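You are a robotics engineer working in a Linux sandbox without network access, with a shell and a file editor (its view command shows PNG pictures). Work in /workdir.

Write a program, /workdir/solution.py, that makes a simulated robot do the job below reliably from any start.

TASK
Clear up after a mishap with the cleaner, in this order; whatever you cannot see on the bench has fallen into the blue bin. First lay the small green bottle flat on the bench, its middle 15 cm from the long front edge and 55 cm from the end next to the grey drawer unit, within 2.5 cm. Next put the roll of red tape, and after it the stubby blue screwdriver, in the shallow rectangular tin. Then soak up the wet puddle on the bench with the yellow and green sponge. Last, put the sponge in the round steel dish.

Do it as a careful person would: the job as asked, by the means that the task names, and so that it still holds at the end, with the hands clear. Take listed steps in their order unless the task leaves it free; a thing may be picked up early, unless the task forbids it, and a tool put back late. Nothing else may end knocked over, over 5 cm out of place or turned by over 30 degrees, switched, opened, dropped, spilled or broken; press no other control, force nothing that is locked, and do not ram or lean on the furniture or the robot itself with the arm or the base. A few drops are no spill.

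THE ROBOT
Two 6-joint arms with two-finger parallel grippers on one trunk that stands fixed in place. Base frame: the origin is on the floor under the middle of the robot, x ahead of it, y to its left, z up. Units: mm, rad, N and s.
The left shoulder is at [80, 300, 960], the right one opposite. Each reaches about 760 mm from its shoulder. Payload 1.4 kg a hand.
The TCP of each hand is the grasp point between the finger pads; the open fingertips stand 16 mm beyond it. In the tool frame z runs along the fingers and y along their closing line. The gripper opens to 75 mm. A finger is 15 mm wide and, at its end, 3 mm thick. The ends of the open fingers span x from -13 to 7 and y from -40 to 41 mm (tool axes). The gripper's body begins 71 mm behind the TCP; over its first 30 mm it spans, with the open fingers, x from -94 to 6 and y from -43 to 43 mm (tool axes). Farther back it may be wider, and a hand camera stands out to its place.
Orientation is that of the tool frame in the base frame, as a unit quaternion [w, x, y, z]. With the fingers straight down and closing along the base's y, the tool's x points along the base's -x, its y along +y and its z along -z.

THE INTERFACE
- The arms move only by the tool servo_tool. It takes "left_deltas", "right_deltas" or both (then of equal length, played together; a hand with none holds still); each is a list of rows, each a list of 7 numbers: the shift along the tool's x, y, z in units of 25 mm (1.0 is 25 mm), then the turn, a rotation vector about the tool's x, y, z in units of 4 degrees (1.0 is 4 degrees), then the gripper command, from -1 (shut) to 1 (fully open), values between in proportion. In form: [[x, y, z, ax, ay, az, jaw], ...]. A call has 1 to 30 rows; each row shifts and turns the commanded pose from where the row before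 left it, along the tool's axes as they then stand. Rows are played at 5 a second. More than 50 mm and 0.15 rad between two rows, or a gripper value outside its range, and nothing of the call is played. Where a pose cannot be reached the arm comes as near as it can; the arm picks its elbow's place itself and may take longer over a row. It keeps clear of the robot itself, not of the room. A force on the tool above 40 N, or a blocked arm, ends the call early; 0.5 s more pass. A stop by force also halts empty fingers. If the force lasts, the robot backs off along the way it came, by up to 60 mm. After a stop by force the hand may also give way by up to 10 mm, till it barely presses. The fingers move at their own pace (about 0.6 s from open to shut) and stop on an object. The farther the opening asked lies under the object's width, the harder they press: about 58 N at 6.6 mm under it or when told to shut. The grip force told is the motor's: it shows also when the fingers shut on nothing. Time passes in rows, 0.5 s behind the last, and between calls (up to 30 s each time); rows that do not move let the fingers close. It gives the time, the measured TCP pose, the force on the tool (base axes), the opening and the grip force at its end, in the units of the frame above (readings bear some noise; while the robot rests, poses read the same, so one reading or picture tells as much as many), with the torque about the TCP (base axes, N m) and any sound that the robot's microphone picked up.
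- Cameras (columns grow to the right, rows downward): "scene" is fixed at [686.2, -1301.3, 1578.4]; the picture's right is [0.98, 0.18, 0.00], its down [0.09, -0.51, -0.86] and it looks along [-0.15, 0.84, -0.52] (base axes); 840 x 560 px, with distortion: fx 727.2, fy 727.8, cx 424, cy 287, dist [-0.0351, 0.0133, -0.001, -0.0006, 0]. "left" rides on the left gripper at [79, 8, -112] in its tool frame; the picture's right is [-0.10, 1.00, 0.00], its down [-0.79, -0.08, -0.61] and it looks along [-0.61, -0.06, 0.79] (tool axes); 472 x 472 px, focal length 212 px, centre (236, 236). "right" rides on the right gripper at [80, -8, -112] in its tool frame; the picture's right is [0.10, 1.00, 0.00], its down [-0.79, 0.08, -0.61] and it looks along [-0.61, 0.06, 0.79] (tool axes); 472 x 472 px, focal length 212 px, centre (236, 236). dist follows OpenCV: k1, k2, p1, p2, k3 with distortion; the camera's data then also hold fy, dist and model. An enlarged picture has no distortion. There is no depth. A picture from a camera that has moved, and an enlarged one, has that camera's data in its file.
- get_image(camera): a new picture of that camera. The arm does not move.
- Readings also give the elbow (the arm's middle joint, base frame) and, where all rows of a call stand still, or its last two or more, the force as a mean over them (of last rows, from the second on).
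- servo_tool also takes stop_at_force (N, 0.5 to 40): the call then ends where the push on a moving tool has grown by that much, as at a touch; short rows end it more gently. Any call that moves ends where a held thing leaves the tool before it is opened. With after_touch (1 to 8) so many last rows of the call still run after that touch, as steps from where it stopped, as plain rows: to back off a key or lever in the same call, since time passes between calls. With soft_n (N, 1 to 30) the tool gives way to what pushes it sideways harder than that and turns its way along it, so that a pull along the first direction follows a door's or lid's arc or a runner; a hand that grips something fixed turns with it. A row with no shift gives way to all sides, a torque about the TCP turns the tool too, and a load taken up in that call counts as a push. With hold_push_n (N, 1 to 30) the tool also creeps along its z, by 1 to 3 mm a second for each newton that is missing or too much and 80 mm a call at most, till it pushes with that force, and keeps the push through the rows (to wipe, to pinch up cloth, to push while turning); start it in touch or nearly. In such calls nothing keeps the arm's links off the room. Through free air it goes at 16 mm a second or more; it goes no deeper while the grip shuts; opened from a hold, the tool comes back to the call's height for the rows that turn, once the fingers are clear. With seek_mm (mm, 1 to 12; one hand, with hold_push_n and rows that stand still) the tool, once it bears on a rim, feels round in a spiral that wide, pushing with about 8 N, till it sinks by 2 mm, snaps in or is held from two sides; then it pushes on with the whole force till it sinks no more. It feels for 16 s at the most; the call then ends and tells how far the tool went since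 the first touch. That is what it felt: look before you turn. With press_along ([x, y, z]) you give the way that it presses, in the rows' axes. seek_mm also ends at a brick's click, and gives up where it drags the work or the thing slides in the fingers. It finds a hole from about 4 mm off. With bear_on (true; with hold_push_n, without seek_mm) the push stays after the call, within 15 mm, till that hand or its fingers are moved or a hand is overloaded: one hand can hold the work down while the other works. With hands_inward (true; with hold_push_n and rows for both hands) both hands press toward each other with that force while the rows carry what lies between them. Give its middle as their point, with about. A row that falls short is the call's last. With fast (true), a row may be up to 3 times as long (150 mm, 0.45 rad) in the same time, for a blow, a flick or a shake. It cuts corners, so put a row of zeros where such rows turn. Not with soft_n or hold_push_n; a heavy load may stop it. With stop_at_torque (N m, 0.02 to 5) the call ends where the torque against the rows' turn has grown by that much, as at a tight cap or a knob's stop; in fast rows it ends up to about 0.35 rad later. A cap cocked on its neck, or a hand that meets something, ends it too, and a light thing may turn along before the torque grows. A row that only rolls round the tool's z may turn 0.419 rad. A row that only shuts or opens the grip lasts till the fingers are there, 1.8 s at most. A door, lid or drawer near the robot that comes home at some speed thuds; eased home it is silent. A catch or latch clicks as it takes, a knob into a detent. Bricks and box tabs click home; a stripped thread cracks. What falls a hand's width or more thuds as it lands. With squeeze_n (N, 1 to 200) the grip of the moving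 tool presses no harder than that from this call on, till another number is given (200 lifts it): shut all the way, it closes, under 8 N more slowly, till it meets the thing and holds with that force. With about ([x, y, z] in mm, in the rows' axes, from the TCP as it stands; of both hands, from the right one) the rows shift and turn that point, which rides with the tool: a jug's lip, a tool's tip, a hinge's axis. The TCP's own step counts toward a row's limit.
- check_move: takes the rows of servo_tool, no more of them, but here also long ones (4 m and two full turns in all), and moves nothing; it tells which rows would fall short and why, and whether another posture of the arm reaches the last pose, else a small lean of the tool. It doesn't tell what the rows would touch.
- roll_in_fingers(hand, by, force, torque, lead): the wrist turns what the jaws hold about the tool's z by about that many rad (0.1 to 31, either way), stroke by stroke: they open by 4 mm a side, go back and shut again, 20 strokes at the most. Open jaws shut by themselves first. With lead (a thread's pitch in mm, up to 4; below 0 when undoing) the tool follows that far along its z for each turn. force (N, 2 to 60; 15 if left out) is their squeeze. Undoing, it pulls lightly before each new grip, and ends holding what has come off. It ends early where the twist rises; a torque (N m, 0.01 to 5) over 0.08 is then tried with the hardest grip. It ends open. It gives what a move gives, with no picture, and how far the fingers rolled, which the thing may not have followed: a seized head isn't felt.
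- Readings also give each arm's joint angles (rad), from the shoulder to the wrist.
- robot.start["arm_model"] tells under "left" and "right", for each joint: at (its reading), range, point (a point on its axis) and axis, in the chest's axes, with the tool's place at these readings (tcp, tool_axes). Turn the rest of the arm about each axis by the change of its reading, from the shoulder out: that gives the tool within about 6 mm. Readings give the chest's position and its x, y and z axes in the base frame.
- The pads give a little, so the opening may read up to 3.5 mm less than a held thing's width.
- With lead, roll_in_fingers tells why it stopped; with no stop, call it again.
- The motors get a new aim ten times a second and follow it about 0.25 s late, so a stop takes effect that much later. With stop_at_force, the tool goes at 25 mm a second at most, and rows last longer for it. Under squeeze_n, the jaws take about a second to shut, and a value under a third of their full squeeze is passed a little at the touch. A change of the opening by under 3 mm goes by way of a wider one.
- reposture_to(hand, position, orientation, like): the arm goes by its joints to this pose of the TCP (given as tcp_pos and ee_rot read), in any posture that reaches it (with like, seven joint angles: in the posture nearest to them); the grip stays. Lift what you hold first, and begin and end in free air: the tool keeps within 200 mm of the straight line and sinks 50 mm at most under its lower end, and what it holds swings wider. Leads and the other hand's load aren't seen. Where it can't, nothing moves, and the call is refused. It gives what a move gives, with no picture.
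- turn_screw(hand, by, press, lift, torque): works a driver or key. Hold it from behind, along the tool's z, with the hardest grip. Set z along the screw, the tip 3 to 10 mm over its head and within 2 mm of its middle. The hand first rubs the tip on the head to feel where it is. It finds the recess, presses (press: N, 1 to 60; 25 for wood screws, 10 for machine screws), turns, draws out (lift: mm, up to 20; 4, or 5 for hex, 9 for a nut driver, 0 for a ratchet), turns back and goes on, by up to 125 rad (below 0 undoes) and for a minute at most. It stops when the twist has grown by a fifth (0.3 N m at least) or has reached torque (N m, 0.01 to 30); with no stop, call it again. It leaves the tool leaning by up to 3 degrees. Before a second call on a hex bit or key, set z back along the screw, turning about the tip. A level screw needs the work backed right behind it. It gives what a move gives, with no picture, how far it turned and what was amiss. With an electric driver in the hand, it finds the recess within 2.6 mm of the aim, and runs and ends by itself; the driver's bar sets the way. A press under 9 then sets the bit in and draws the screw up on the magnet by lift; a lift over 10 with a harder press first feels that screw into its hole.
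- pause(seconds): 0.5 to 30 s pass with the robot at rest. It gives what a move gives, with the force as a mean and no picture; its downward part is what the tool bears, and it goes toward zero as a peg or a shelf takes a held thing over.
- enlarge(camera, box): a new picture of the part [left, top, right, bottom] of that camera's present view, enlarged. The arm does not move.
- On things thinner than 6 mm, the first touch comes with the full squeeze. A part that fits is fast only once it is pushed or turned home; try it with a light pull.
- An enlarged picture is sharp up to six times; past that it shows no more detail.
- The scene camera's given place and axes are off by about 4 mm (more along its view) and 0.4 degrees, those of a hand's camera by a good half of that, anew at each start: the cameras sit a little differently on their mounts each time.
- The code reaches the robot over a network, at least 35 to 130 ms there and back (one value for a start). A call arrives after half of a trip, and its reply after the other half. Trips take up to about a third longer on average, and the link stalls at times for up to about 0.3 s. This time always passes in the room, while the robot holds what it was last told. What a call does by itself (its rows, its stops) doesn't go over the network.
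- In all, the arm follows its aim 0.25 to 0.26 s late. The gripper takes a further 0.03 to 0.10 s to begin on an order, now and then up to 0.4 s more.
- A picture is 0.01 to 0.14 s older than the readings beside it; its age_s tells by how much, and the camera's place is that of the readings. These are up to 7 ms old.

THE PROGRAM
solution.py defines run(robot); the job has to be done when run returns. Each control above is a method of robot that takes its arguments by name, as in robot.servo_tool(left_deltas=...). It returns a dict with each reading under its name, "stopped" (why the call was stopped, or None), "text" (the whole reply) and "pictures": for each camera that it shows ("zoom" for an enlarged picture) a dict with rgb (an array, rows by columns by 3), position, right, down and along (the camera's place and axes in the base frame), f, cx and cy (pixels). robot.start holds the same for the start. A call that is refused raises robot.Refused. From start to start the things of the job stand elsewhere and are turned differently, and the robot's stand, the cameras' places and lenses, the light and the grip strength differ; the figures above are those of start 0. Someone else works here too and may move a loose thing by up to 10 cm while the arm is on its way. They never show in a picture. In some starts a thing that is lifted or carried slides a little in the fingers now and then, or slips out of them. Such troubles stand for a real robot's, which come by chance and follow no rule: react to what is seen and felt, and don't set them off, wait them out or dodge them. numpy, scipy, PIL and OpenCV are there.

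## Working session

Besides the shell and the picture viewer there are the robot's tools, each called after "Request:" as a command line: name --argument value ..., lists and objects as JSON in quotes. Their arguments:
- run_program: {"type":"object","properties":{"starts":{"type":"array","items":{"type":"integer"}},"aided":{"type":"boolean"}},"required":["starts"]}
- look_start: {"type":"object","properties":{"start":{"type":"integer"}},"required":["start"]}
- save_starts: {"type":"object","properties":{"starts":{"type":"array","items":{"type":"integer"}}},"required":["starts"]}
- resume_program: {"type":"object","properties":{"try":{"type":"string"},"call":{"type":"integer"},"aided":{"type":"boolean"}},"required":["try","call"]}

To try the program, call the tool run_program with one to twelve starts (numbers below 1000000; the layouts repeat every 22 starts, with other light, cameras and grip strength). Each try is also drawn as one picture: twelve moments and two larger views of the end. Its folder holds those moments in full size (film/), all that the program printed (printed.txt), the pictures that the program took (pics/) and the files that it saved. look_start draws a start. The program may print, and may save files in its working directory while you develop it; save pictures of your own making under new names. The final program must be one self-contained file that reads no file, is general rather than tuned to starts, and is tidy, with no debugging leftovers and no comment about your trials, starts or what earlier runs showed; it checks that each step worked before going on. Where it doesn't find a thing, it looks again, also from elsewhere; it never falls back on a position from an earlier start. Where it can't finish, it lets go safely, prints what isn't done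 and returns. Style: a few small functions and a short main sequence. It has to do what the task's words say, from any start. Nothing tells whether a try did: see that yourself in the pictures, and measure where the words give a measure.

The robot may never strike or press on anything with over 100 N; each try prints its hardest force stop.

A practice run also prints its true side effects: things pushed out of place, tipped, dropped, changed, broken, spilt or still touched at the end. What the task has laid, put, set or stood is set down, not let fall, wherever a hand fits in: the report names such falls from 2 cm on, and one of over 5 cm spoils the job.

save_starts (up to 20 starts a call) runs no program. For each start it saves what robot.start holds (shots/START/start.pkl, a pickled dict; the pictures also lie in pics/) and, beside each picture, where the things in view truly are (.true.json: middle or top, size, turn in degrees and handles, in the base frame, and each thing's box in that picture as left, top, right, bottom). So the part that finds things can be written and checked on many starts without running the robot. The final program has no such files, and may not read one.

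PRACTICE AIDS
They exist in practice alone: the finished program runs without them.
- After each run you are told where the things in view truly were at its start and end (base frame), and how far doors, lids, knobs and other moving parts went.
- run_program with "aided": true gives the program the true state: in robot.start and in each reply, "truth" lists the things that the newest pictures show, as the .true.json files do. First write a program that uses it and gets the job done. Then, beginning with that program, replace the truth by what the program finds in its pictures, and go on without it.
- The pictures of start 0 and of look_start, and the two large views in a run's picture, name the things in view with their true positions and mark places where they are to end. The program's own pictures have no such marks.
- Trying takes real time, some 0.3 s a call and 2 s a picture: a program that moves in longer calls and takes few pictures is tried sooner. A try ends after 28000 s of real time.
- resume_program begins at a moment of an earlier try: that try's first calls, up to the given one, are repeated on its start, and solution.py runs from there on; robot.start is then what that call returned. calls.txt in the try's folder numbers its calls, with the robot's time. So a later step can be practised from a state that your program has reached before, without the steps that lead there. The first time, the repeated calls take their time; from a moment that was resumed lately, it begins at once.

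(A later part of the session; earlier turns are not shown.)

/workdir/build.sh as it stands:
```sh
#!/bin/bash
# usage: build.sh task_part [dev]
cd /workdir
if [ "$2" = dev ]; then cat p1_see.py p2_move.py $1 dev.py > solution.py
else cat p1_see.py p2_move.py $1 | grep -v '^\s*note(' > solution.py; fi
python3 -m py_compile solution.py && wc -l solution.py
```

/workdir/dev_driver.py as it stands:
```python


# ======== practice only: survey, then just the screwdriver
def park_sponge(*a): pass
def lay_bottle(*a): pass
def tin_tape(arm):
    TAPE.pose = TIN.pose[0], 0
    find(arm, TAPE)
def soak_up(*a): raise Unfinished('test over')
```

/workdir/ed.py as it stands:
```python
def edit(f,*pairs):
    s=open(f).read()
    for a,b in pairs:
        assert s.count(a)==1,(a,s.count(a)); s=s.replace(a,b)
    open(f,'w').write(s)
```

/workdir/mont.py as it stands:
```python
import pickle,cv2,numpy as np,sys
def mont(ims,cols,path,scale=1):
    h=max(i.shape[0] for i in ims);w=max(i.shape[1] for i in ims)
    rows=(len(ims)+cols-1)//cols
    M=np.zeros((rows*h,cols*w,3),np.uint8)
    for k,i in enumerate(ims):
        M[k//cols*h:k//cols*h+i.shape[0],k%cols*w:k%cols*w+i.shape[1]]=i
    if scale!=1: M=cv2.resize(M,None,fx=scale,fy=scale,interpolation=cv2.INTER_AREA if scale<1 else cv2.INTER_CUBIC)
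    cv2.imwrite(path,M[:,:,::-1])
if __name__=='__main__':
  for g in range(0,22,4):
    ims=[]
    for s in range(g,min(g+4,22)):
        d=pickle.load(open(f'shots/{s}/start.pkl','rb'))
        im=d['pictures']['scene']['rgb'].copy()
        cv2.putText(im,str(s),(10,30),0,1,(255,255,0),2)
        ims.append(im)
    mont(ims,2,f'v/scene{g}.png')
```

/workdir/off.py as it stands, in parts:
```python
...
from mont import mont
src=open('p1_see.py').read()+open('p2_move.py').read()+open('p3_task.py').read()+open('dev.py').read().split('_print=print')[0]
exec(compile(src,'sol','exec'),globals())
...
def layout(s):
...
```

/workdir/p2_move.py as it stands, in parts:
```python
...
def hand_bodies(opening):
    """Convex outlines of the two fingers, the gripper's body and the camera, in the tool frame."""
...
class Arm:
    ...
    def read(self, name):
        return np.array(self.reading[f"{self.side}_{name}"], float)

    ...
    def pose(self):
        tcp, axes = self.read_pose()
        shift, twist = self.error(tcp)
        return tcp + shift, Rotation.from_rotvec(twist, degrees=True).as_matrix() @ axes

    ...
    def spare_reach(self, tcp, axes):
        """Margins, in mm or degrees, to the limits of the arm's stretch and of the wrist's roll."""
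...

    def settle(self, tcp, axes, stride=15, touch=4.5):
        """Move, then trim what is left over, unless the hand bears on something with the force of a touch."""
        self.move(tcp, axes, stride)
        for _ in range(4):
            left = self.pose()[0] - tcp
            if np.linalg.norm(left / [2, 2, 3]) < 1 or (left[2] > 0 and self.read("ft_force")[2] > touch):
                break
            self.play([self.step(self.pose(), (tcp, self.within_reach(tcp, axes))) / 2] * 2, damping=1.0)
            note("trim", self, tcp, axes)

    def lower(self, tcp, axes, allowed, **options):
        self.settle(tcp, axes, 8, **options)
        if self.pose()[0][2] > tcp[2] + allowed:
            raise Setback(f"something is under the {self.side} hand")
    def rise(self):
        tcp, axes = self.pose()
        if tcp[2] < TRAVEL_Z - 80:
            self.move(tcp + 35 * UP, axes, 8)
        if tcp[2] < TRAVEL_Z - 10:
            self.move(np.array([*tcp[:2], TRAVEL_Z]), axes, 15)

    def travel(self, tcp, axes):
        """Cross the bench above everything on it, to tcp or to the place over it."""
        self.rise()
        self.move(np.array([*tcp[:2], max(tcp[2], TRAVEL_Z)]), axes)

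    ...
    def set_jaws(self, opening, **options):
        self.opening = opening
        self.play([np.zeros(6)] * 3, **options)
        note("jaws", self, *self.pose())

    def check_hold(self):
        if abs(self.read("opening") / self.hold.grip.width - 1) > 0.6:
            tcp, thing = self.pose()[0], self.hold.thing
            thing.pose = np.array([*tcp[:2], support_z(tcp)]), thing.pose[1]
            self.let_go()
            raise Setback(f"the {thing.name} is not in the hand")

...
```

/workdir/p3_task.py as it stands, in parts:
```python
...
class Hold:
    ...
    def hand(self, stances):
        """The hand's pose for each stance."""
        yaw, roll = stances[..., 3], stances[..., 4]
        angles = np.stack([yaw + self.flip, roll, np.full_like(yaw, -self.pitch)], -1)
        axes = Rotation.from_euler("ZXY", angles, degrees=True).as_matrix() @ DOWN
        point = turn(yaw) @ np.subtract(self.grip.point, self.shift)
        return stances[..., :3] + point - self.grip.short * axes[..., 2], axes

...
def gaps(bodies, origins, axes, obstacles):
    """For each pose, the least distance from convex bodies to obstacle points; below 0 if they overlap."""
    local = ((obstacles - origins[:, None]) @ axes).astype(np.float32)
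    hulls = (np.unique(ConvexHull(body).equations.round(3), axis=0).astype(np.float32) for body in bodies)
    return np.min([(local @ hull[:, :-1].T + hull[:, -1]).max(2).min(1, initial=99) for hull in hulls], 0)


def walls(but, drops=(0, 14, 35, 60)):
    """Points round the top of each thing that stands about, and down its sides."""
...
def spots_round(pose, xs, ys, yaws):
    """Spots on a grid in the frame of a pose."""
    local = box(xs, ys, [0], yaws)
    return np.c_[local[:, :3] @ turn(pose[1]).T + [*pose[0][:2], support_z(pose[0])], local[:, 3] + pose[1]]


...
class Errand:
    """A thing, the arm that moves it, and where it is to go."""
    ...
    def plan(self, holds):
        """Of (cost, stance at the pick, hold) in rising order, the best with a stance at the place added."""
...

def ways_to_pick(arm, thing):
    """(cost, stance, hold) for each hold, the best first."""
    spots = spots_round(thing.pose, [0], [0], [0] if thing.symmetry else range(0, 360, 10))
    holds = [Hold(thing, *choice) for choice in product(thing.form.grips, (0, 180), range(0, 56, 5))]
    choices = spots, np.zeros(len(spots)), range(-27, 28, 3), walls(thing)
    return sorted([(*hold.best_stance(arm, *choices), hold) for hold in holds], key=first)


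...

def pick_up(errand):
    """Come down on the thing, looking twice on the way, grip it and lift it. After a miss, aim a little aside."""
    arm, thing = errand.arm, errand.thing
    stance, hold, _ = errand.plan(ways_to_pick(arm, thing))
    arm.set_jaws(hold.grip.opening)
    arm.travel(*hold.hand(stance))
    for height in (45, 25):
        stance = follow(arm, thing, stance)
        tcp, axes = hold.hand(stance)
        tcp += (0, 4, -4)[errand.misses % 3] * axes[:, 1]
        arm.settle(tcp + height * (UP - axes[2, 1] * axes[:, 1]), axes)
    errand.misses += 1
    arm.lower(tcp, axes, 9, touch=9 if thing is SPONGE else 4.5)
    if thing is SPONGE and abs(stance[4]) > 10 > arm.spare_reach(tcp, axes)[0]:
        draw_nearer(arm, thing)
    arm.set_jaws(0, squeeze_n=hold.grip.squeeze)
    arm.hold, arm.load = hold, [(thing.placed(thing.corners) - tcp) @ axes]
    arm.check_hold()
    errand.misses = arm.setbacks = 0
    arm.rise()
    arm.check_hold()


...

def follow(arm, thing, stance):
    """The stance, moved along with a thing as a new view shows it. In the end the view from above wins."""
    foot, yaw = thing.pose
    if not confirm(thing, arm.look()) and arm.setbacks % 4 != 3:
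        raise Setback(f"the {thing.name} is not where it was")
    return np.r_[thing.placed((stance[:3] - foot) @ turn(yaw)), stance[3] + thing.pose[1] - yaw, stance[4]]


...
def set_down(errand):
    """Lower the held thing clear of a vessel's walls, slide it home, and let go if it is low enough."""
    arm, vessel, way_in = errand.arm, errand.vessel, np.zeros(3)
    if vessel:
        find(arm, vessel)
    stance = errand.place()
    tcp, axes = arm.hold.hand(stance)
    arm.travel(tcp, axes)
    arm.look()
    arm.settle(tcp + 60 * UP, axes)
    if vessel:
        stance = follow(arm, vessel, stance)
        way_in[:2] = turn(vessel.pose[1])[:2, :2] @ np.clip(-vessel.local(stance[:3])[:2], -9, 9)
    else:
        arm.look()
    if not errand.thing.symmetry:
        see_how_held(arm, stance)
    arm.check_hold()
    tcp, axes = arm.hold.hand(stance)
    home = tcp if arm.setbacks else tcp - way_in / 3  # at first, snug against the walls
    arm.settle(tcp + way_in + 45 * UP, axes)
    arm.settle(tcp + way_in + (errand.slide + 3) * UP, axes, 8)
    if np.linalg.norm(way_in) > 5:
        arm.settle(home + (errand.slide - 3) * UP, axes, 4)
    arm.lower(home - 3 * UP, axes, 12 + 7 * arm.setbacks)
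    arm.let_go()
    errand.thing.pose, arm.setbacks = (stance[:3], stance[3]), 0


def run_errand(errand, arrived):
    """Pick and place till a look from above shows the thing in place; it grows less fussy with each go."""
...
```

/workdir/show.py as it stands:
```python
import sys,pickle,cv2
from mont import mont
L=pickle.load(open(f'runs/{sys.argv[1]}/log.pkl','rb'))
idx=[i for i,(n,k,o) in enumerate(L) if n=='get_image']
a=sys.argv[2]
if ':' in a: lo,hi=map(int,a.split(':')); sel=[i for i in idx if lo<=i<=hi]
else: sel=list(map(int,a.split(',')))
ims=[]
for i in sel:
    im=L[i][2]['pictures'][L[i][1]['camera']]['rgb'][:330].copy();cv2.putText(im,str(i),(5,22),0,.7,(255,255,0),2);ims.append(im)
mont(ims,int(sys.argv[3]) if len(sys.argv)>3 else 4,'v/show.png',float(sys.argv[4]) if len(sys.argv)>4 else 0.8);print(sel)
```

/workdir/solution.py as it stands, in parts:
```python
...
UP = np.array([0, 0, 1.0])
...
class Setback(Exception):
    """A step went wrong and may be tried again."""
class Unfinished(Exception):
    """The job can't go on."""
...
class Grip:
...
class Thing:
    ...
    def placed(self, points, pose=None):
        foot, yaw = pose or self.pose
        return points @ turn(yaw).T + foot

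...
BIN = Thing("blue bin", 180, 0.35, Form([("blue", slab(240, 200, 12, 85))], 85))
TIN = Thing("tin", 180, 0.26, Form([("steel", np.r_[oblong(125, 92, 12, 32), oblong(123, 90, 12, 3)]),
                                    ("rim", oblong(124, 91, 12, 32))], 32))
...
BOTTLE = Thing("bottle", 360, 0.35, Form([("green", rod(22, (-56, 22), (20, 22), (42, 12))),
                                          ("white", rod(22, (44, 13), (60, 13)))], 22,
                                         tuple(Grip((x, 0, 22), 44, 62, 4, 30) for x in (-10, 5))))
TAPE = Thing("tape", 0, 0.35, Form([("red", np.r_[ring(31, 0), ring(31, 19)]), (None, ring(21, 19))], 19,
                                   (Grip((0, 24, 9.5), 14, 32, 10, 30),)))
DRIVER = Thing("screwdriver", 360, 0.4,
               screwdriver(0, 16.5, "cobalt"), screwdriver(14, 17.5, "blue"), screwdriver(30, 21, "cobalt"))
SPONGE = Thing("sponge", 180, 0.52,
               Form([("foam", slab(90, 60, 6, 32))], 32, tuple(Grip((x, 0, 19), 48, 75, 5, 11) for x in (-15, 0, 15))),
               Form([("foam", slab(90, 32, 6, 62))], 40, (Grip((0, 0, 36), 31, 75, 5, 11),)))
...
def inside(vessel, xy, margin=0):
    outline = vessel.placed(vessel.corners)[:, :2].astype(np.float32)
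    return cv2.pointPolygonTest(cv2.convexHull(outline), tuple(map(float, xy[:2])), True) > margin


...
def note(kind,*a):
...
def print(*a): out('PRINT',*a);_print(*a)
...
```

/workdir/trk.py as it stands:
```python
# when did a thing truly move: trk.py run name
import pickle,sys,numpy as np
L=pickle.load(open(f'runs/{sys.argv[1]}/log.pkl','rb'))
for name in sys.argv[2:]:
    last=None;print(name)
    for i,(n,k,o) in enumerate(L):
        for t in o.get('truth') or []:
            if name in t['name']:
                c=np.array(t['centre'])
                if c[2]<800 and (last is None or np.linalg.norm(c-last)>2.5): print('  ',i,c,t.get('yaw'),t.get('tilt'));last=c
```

```bash
cd /workdir && export OMP_NUM_THREADS=1 OPENBLAS_NUM_THREADS=1 && python3 - <<'EOF'
from ed import edit
edit('p2_move.py',
("""    def settle(self, tcp, axes, stride=15, touch=4.5):""","""    def settle(self, tcp, axes, stride=15, allowed=22, touch=4.5):"""),
("""            note("trim", self, tcp, axes)

    def lower(self, tcp, axes, allowed, **options):
        self.settle(tcp, axes, 8, **options)
        if self.pose()""","""            note("trim", self, tcp, axes)
        if self.pose()"""))
s=open('p3_task.py').read()
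a=s.index('def pick_up(errand):');b=s.index('def follow(arm')
s=s[:a]+'''def come_down(errand, stance, hold):
    """Lower the hand to its stance, looking twice on the way. After a miss, aim a little aside."""
    arm, thing = errand.arm, errand.thing
    arm.set_jaws(hold.grip.opening)
    arm.travel(*hold.hand(stance))
    for height in (45, 25):
        stance = follow(arm, thing, stance)
        tcp, axes = hold.hand(stance)
        tcp += (0, 4, -4)[errand.misses % 3] * axes[:, 1]
        arm.settle(tcp + height * (UP - axes[2, 1] * axes[:, 1]), axes)
    errand.misses += 1
    arm.settle(tcp, axes, 8, allowed=9 if hold.grip.opening else 16, touch=9 if thing is SPONGE else 4.5)
    return tcp, axes


def rake(arm, thing, way, distance):
    """Draw the thing along the jaws' closing line, in the sense nearer to way; the pick then starts anew."""
    tcp, axes = arm.pose()
    across = axes[:, 1] * [1, 1, 0]
    shift = distance * across * np.sign(way @ across)
    arm.settle(tcp + shift, axes, 6)
    thing.pose = thing.pose[0] + 0.7 * shift, thing.pose[1]
    raise Setback(f"the {thing.name} had to be drawn to a better place")


def roll_from_wall(errand):
    """If a round thing lies too near the bin's wall for a finger, roll it out with the tips of the shut hand."""
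    arm, thing, grip = errand.arm, errand.thing, errand.thing.form.grips[0]
    for side in np.array([[0, 1, 0], [0, -1, 0]]):
        beside = thing.placed(grip.point + side * (grip.opening / 2 + 10 + 3 * errand.misses))
        if inside(BIN, beside) != inside(BIN, thing.pose[0]):
            shoulder = Grip(grip.point + grip.width * (side + UP) / 4, 0, 0, 16, 0)
            come_down(errand, *ways_to_pick(arm, thing, [shoulder])[0][1:])
            rake(arm, thing, thing.pose[0] - beside, 40)


def pick_up(errand):
    """Grip the thing, lift it and feel that it is in the hand."""
    arm, thing = errand.arm, errand.thing
    if thing in (BOTTLE, DRIVER):
        roll_from_wall(errand)
    stance, hold, _ = errand.plan(ways_to_pick(arm, thing))
    tcp, axes = come_down(errand, stance, hold)
    if thing is SPONGE and abs(stance[4]) > 10 > arm.spare_reach(tcp, axes)[0]:
        rake(arm, thing, arm.shoulder - tcp, 55)  # at the limit of reach, rolled jaws would tip it over
    arm.set_jaws(0, squeeze_n=hold.grip.squeeze)
    arm.hold, arm.load = hold, [(thing.placed(thing.corners) - tcp) @ axes]
    arm.check_hold()
    errand.misses = arm.setbacks = 0
    arm.rise()
    arm.check_hold()


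'''+s[b:]
open('p3_task.py','w').write(s)
edit('p3_task.py',
("arm.lower(home - 3 * UP, axes, 12 + 7 * arm.setbacks)","arm.settle(home - 3 * UP, axes, 8, allowed=12 + 7 * arm.setbacks)"),
("def ways_to_pick(arm, thing):","def ways_to_pick(arm, thing, grips=()):"),
("product(thing.form.grips, (0, 180)","product(grips or thing.form.grips, (0, 180)"))
EOF
grep -n "lower(" p*.py; ./build.sh p3_task.py dev && cat dev_driver.py >> solution.py && python3 -m py_compile solution.py
cat > t43.py <<'EOF'
from off import *
def info(arm,th,side):
    grip=th.form.grips[0];side=np.array([0,side,0])
    c,st,h=ways_to_pick(arm,th,[Grip(grip.point + grip.width * (side + UP) / 4, 0, 0, 16, 0)])[0]
    tcp,axes=h.hand(st[None]);g=gaps(hand_bodies(h.grip.opening),tcp,axes,walls(th))[0]
    return '%5.1f g%5.1f sp%4.0f f%3d p%2d r%3d'%(c,g,arm.spare_reach(tcp,axes)[0][0],h.flip,h.pitch,st[4])
seen=set()
for s in range(22):
    l,r,B,pud=layout(s)
    if tuple(B) in seen: continue
    seen.add(tuple(B));BOTTLE.pose=None;TAPE.pose=None
    print(B)
    for dx in (-68,-79,79):
        DRIVER.pose=(B+[dx,64,764],-90);print('   driver',dx,info(r,DRIVER,np.sign(dx)))
    DRIVER.pose=None
    for dx in (-60,-74,74):
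        BOTTLE.pose=(B+[dx,-30,764],90);print('   bottle',dx,info(r,BOTTLE,-np.sign(dx)))
EOF
python3 t43.py
```

```text
1187 solution.py
[ 570. -180.    0.]
   driver -68   4.1 g  9.1 sp  25 f180 p30 r 12
   driver -79  14.6 g  2.2 sp  16 f180 p30 r 15
   driver 79   6.6 g  9.3 sp  19 f  0 p 0 r 27
   bottle -60   2.7 g 12.9 sp  30 f  0 p15 r  6
   bottle -74  11.8 g  3.8 sp  19 f180 p 0 r -9
   bottle 74   4.5 g 12.0 sp  25 f  0 p15 r-24
[ 520. -180.    0.]
   driver -68   2.1 g 13.8 sp  27 f180 p20 r 15
   driver -79   6.7 g  6.9 sp  21 f180 p30 r 21
   driver 79   5.3 g  8.1 sp  43 f180 p20 r-21
   bottle -60   2.1 g 17.2 sp  31 f  0 p20 r 12
   bottle -74   6.3 g  7.6 sp  22 f  0 p15 r 15
   bottle 74   4.2 g 11.4 sp  61 f  0 p15 r-21
[ 520. -130.    0.]
   driver -68   2.3 g 13.8 sp  23 f180 p20 r 15
   driver -79   6.6 g  6.9 sp  25 f180 p30 r 21
   driver 79   5.4 g  8.1 sp  26 f180 p20 r-21
   bottle -60   2.0 g 17.2 sp  35 f  0 p20 r 12
   bottle -74   6.2 g  9.2 sp  13 f  0 p20 r 18
   bottle 74   4.2 g 11.4 sp  52 f  0 p15 r-21
[ 470. -130.    0.]
   driver -68   1.9 g 15.6 sp  42 f180 p20 r 18
   driver -79   5.3 g  8.1 sp  35 f180 p20 r 21
   driver 79   5.2 g  8.1 sp  72 f180 p20 r-21
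   bottle -60   2.0 g 20.4 sp  42 f  0 p15 r 15
   bottle -74   4.5 g 11.4 sp  22 f  0 p15 r 21
   bottle 74   4.2 g 11.4 sp 100 f  0 p15 r-21
[ 470. -180.    0.]
   driver -68   1.9 g 15.6 sp  43 f180 p20 r 18
   driver -79   5.3 g  8.1 sp  36 f180 p20 r 21
   driver 79   5.2 g  8.1 sp  90 f180 p20 r-21
   bottle -60   2.0 g 20.4 sp  40 f  0 p15 r 15
   bottle -74   4.6 g 11.4 sp  20 f  0 p15 r 21
   bottle 74   4.2 g 11.4 sp 110 f  0 p15 r-21
[ 520. -230.    0.]
   driver -68   2.1 g 13.8 sp  27 f180 p20 r 15
   driver -79   6.9 g  6.5 sp  19 f180 p20 r 18
   driver 79   5.2 g  8.1 sp  55 f180 p20 r-21
   bottle -60   2.2 g 17.8 sp  25 f  0 p15 r 12
   bottle -74   6.2 g  8.6 sp  17 f  0 p 5 r 15
   bottle 74   4.2 g 11.4 sp  64 f  0 p15 r-21
```

Request:
resume_program --try "025_start306" --call 130 --aided true

```text
start 306: the program ran to its end; ended at 388 s after 82 calls; force stops 0; side effects: none; picture: runs/027_start306/film.png
truly, at the start (base frame, mm): cleaner bottle middle [434.0, -179.0, 786.0], turned -166.0 degrees; wide bench top top [550.0, -70.0, 760.0], turned -90.0 degrees; insulating tape middle [491.0, -118.0, 773.0], turned -90.0 degrees; cleaner tin middle [408.0, -447.0, 776.0], turned -29.0 degrees; stubby screwdriver middle [410.0, -90.0, 780.0], turned -90.0 degrees; sponge middle [588.0, 97.0, 776.0]; screw dish middle [517.0, 444.0, 781.0], turned -7.0 degrees; core offcut middle [525.0, -211.0, 767.0], turned 8.0 degrees; bottle cap middle [421.0, -129.0, 786.0], turned -166.0 degrees; steel bin middle [470.0, -130.0, 802.0], turned -90.0 degrees; copper coil middle [652.0, -310.0, 778.0], turned -125.0 degrees; choke core middle [656.0, -297.0, 778.0], turned -125.0 degrees; dust brush middle [650.0,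 280.0, 768.0], turned -86.0 degrees; copper coil middle [666.0, -289.0, 778.0], turned -125.0 degrees; core offcut middle [464.0, -40.0, 767.0], turned 109.0 degrees; copper coil middle [665.0, -379.0, 778.0], turned -70.0 degrees
truly, at the end (base frame, mm): cleaner bottle middle [475.0, 75.0, 782.0], turned 93.0 degrees; insulating tape middle [396.0, -421.0, 773.0], turned 80.0 degrees; cleaner tin middle [414.0, -446.0, 776.0], turned -30.0 degrees; stubby screwdriver middle [423.0, -450.0, 788.0], turned 132.0 degrees; sponge middle [483.0, 281.0, 776.0]; screw dish middle [517.0, 444.0, 781.0], turned -7.0 degrees; choke core middle [665.0, -392.0, 778.0], turned -70.0 degrees; core offcut middle [524.0, -211.0, 767.0], turned 9.0 degrees; copper coil middle [665.0, -379.0, 778.0], turned -70.0 degrees; copper coil middle [673.0, -402.0, 778.0], turned -70.0 degrees; copper coil middle [652.0, -310.0, 778.0], turned -125.0 degrees; choke core middle [656.0, -297.0, 778.0], turned -125.0 degrees; scrap scale tare button middle [654.0, 460.0, 779.0], slid to -0.0 (shut 0.0, open 2.0); steel yoke middle [694.0, -381.0, 778.0], turned -70.0 degrees; copper coil middle [666.0, -289.0, 778.0], turned -125.0 degrees; steel yoke middle [681.0, -315.0, 778.0], turned -125.0 degrees
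truly, parts that move: scrap scale tare button slides from 0 (shut) to 2 (open) mm: -0 at the start, -0 to -0 on the way, -0 at the end
Trying again, because the screwdriver had to be drawn to a better place.
Trying again, because something is under the right hand.
Stopped, because test over. Not done: soak up the puddle, put the sponge in the dish, check the bottle.
```

```bash
cd /workdir && export OMP_NUM_THREADS=1 OPENBLAS_NUM_THREADS=1 && sed -n '16,200p' runs/027_start306/dev.txt | cut -c1-150 && python3 trk.py 027_start306 "stubby" && python3 show.py 027_start306 15:82 6 0.65
```

```text
 15 move r [ 471. -136.  939.] [23.  3. -8.] d [ 0. -6. -1.] F [-11.  -4.  -3.] o 74.9 sp 8
 16 look r [-0.7 -2.7  3.2 -1.9  0.1  1. ] 752 120
 16 spot screwdriver 0.44  [400. -60.] 266 err [1. 0.] 4 z780 tilt 22  FOUND form 0 rival 0.31
 16 spot blue bin 0.61  [ 471. -129.] 90 err [1. 1.] 0 z802 tilt 0  FOUND form 0 rival 0.34
 16 spot bottle 0.12 LOW [ 378. -220.] 305 err [ -97. -295.] -58 z782 tilt 90  MISSED form 0 rival 0.12
 17 jaws r [ 471. -136.  938.] [23.  3. -8.] d [0. 0. 0.] F [-0. -0. -0.] o 0.1 sp 6
 18 move r [400. -66. 903.] [83. 23. 16.] d [4. 1. 3.] F [1. 1. 0.] o 0.1 sp -1
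 19 look r [ 2.3 -3.7  1.1 -2.  -0.5  1. ] 180 120
 19 confirm screwdriver 0.41  [400. -55.] 268 err [1. 5.] 6 z780 tilt 22  seen 1.00
 20 move r [413. -62. 841.] [85. 21. 19.] d [ 1.  2. -1.] F [-10.  -5.  -0.] o 0.1 sp 8
 21 trim r [411. -66. 842.] [85. 21. 20.] d [-1. -2. -1.] F [10.  6. -2.] o 0.1 sp 6
 22 trim r [413. -62. 845.] [85. 21. 19.] d [1. 2. 3.] F [ 7.  2. -1.] o 0.1 sp 8
 23 trim r [409. -66. 842.] [85. 21. 20.] d [-2. -2. -0.] F [1. 1. 1.] o 0.1 sp 7
 24 trim r [413. -63. 842.] [85. 21. 19.] d [ 1.  2. -0.] F [-3. -2. -0.] o 0.1 sp 7
 25 look r [ 2.4 -3.6  1.5 -2.  -0.5  1. ] 0 0
 25 confirm screwdriver 0.40  [397. -56.] 274 err [-2.  5.] 10 z780 tilt 22  seen 1.00
 26 move r [402. -64. 825.] [89. 19. 21.] d [-1. -0. -0.] F [4. 2. 1.] o 0.1 sp 11
 27 move r [400. -64. 814.] [90. 20. 21.] d [ 5. -0. 11.] F [6. 2. 6.] o 0.1 sp 23
 28 move r [434. -64. 812.] [90. 20. 19.] d [-3. -2. -2.] F [-6. -3.  2.] o 0.1 sp 6
 29 trim r [440. -60. 811.] [91. 21. 18.] d [ 2.  2. -3.] F [-3. -2.  1.] o 0.1 sp 10
 30 trim r [438. -62. 810.] [90. 21. 19.] d [ 0.  0. -4.] F [ 7.  2. -0.] o 0.1 sp 9
 31 trim r [436. -61. 814.] [90. 21. 19.] d [-1.  1. -0.] F [-6. -3. -2.] o 0.1 sp 6
 31 PRINT Trying again, because the screwdriver had to be drawn to a better place.
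 33 move r [433. -63. 845.] [90. 22. 18.] d [-3. -1. -4.] F [0. 1. 1.] o 0.1 sp 2
 34 move r [437. -62. 899.] [92. 24. 13.] d [ 1.  0. -1.] F [6. 3. 0.] o 0.1 sp 0
 35 move r [425. -56. 942.] [35.  5. -6.] d [ 1. -1.  2.] F [ 4.  1. -0.] o 0.1 sp 1
 36 look r [ 1.  -4.8  2.4 -1.9 -0.1  1.1] 675 120
 36 spot screwdriver 0.62  [419. -62.] 275 err [ 0. -0.] -6 z781 tilt 42  FOUND form 0 rival 0.35
 36 spot blue bin 0.40  [ 470. -131.] 90 err [ 0. -1.] 0 z802 tilt 0  FOUND form 0 rival 0.30
 36 spot bottle 0.12 LOW [ 405. -225.] 316 err [ -70. -300.] -46 z782 tilt 90  MISSED form 0 rival 0.12
 36 PLAN screwdriver 19.9 (2, 0, 16.5) 180 40 [419. -62. 764. 275.   9.] [ 433. -469.  764.  130.   -6.] loc [-33.  13.] 340
 37 jaws r [424. -57. 943.] [35.  5. -6.] d [0. 0. 0.] F [2. 2. 1.] o 46.4 sp 1
 38 move r [419. -65. 899.] [91. 38. 11.] d [-1.  3. -1.] F [-5. -0. -1.] o 46.4 sp 53
 39 look r [ 1.  -3.1  0.5 -1.6 -0.2  1. ] 0 0
 39 confirm screwdriver 0.44  [417. -50.] 278 err [-2. 12.] -2 z781 tilt 42  seen 0.89
 40 move r [423. -60. 830.] [95. 38. 14.] d [ 1.  1. -0.] F [-1. -1.  1.] o 46.4 sp 78
 41 look r [ 1.1 -3.   0.6 -1.6 -0.2  1. ] 0 0
 41 confirm screwdriver 0.35 LOW [415. -55.] 282 err [-3.  7.] 1 z781 tilt 42  seen 1.00
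 42 move r [417. -62. 810.] [98. 38. 15.] d [-0. -0. -1.] F [0. 0. 1.] o 46.4 sp 84
 43 move r [415. -62. 788.] [99. 38. 16.] d [1. 1. 2.] F [ 1. -1.  2.] o 46.4 sp 94
 44 jaws r [415. -62. 787.] [99. 38. 16.] d [0. 0. 0.] F [-3. -0.  2.] o 35.6 sp 95
 45 move r [413. -64. 819.] [99. 37. 16.] d [-3. -1. -4.] F [ 2.  0. -3.] o 35.6 sp 76
 46 move r [416. -61. 898.] [99. 38. 15.] d [ 1.  1. -2.] F [ 6.  2. -2.] o 35.6 sp 36
 48 move r [ 456. -457.  940.] [-21.  -1.  -8.] d [-0.  2. -0.] F [-7.  4. -3.] o 35.3 sp 9
 49 look r [ 0.2  3.3  2.  -0.9  1.2  1.4] 1231 120
 49 spot tin 0.27  [ 411. -441.] 150 err [3. 1.] 0 z776 tilt 0  FOUND form 0 rival 0.22
 49 PLACE screwdriver 12.5 (2, 0, 16.5) 180 40  [ 433. -469.  764.  130.   -6.] loc [-33.  13.] 340
 50 move r [ 430. -461.  901.] [-48. -33. -20.] d [0. 2. 1.] F [ 8. -3. -1.] o 35.3 sp 136
 51 look r [-0.8  3.9  0.5 -0.9  1.7  0.5] 688 120
 52 move r [ 430. -464.  845.] [-48. -34. -21.] d [ 1. -1. -1.] F [1. 0. 1.] o 35.3 sp 107
 53 look r [ 0.1  5.6  1.3 -0.9  1.6  0.6] 275 120
 53 confirm tin 0.29  [ 410. -440.] 150 err [2. 2.] 0 z776 tilt 0  seen 0.48
 54 move r [ 427. -452.  830.] [-48. -34. -22.] d [ 1. -1. -0.] F [-0. -1.  1.] o 35.3 sp 95
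 55 move r [ 425. -451.  811.] [-48. -34. -22.] d [-1.  0. -2.] F [1. 0. 1.] o 35.3 sp 87
 56 move r [ 428. -466.  806.] [-48. -34. -22.] d [-2.  1. -1.] F [-2.  2.  0.] o 35.3 sp 92
 57 trim r [ 432. -467.  807.] [-48. -34. -22.] d [ 2. -0.  1.] F [-3.  1.  1.] o 35.3 sp 94
 58 move r [ 438. -472.  796.] [-49. -36. -24.] d [ 8. -5. 14.] F [-4.  1.  7.] o 35.5 sp 92
 58 PRINT Trying again, because something is under the right hand.
 60 move r [ 432. -469.  819.] [-48. -35. -22.] d [ -7.   2. -12.] F [ 0. -0. -4.] o 35.3 sp 97
 61 move r [ 437. -471.  898.] [-49. -35. -24.] d [-1.  1. -2.] F [-3.  0. -4.] o 35.3 sp 122
 62 move r [ 456. -460.  943.] [-21.  -4. -10.] d [ 1. -2.  3.] F [-6.  4. -1.] o 35.3 sp 21
 63 look r [ 0.1  3.7  1.6 -1.   1.3  1.2] 1222 120
 63 spot tin 0.31  [ 416. -444.] 150 err [2. 1.] 0 z776 tilt 0  FOUND form 0 rival 0.25
 63 PLACE screwdriver 12.5 (2, 0, 16.5) 180 40  [ 438. -471.  764.  130.   -6.] loc [-33.  13.] 340
 64 move r [ 434. -465.  900.] [-48. -33. -19.] d [-0.  1.  0.] F [ 6. -2. -1.] o 35.3 sp 142
 65 look r [-1.1  4.   0.4 -0.9  1.6  0.6] 671 120
 66 move r [ 433. -463.  843.] [-48. -33. -21.] d [-1.  3. -3.] F [-5.  1.  1.] o 35.3 sp 109
 67 trim r [ 435. -468.  847.] [-48. -34. -22.] d [ 1. -2.  1.] F [-3.  2. -2.] o 35.3 sp 111
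 68 look r [ 0.1  6.1  0.4 -0.9  1.6  0.7] 297 120
 68 confirm tin 0.32  [ 416. -443.] 148 err [2. 2.] -2 z776 tilt 0  seen 0.47
 69 move r [ 432. -453.  832.] [-49. -34. -21.] d [2. 0. 1.] F [ 1. -0.  2.] o 35.3 sp 102
 70 move r [ 430. -454.  813.] [-49. -34. -21.] d [-0. -1.  0.] F [ 1. -1.  1.] o 35.3 sp 97
 71 move r [ 432. -464.  805.] [-49. -34. -20.] d [-2.  2. -2.] F [-3.  2.  1.] o 35.3 sp 100
 72 trim r [ 436. -466.  808.] [-50. -35. -21.] d [2. 0. 1.] F [ 0. -0.  1.] o 35.3 sp 101
 73 trim r [ 432. -466.  805.] [-50. -35. -21.] d [-2. -0. -2.] F [ 2. -0. -1.] o 35.3 sp 98
 74 trim r [ 436. -466.  809.] [-49. -35. -22.] d [ 2. -0.  3.] F [ 6. -1. -3.] o 35.3 sp 100
 75 trim r [ 433. -465.  806.] [-49. -34. -21.] d [-1.  1. -0.] F [-4.  0.  2.] o 35.3 sp 98
 76 move r [ 436. -469.  791.] [-49. -35. -21.] d [ 2. -3.  8.] F [-2.  1.  5.] o 35.3 sp 98
 77 jaws r [ 437. -468.  792.] [-49. -35. -21.] d [0. 0. 0.] F [1. 1. 1.] o 47.3 sp 98
 78 move r [ 438. -469.  821.] [-50. -35. -22.] d [ 1. -1. -5.] F [ 5. -2. -3.] o 47.2 sp 104
 79 move r [ 437. -469.  898.] [-49. -35. -22.] d [-0. -0. -2.] F [ 0.  0. -1.] o 47.2 sp 129
 80 move r [ 436. -470.  942.] [-24.  -4.  -8.] d [-1.  1.  2.] F [-6.  4. -3.] o 47.2 sp 22
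 81 look r [ 0.3  4.3  2.  -1.   1.3  1.2] 1218 120
 81 spot screwdriver 0.34 LOW [ 449. -476.] 134 err [10. -8.] 2 z788 tilt 15  FOUND form 1 rival 0.22
 81 spot tin 0.40  [ 417. -445.] 150 err [3. 1.] 0 z776 tilt 0  FOUND form 0 rival 0.26
 81 spot tape 0.79  [ 399. -420.] 0 err [3. 1.] 0 z773 tilt 0  FOUND form 0 rival 0.00
 82 move r [ 415. -431.  981.] [-20.  -3.  -8.] d [ 3. -2.  1.] F [ 6. -3.  2.] o 47.2 sp 3
 82 PRINT Stopped, because test over. Not done: soak up the puddle, put the sponge in the dish, check the bottle.
 82 cpu 35 MB 357
stubby
   0 [396. -84. 780.] -97.0 22
   28 [419. -84. 784.] -88.0 40
   29 [423. -85. 781.] -79.0 42
   58 [ 421. -457.  792.] 132.0 24
   76 [ 420. -452.  790.] 130.0 24
   77 [ 423. -450.  788.] 132.0 15
[16, 19, 25, 36, 39, 41, 49, 51, 53, 63, 65, 68, 81]
```

View /workdir/v/show.png

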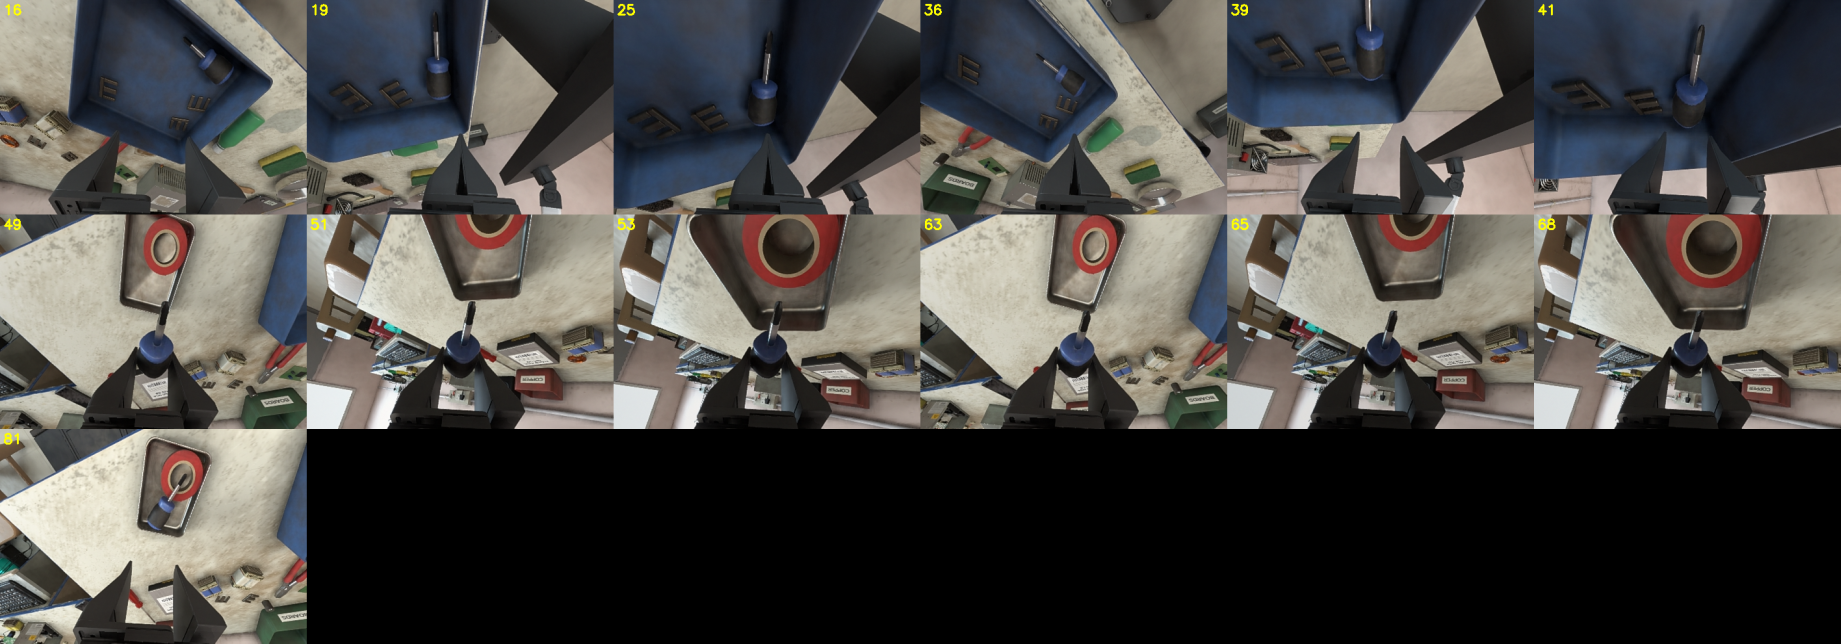

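```bash
cd /workdir && cat > dev_wall.py <<'EOF'


# ======== practice only: let bottle and screwdriver fall by the bin's walls, and pick them up again
_set_down=set_down;RNG=[]
def drop_by_wall(errand):
    arm,thing,rng=errand.arm,errand.thing,RNG[0]
    for _ in range(200):
        wall=rng.choice(4,p=[.45,.15,.2,.2]);r=thing.form.grips[0].width/2+rng.uniform(6,14)
        along=rng.uniform(-1,1)
        xy,yaw=[((-100+r,along*45),90),((100-r,along*45),90),((along*25,120-r),0),((along*25,-120+r),0)][wall]
        st=np.array([BIN.pose[0][0]+xy[0],BIN.pose[0][1]+xy[1],850,yaw+rng.choice([0,180])+rng.uniform(-8,8),0])
        tcp,axes=arm.hold.hand(st)
        if min(arm.spare_reach(tcp,axes))>3: break
    arm.travel(tcp,axes);arm.settle(tcp,axes);arm.set_jaws(arm.hold.grip.opening);arm.hold,arm.load=None,[];arm.rise()
    print('DROPPED',thing.name,'wall',wall);thing.pose=(np.array([*st[:2],764]),st[3]);arm.setbacks=0
def shuffle(arm,thing,n):
    global set_down
    if not RNG: RNG.append(np.random.default_rng(int(abs(arm.robot.start['pictures']['scene']['position'][0])*100)))
    set_down=drop_by_wall
    for _ in range(n):
        run_errand(Errand(arm,thing,lambda:spots_round((BIN.pose[0],0),[0],[0],range(0,360,30)),BIN),lambda placed:placed>0)
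    set_down=_set_down
def park_sponge(*a): pass
_lay=lay_bottle;_tin=tin_driver
def lay_bottle(arm,puddle):
    shuffle(arm,BOTTLE,2);
    spots=spots_round((TIN.pose[0]*[0,0,1]+BIN.pose[0]*[1,1,0]+[-70,400,0],0),[0],[-170],range(0,360,15))
    run_errand(Errand(arm,BOTTLE,lambda:spots),lambda placed:placed>0)
def tin_driver(arm):
    shuffle(arm,DRIVER,2);_tin(arm)
def soak_up(*a): raise Unfinished('test over')
EOF
./build.sh p3_task.py dev && cat dev_wall.py >> solution.py && python3 -m py_compile solution.py
```

```text
1187 solution.py
```

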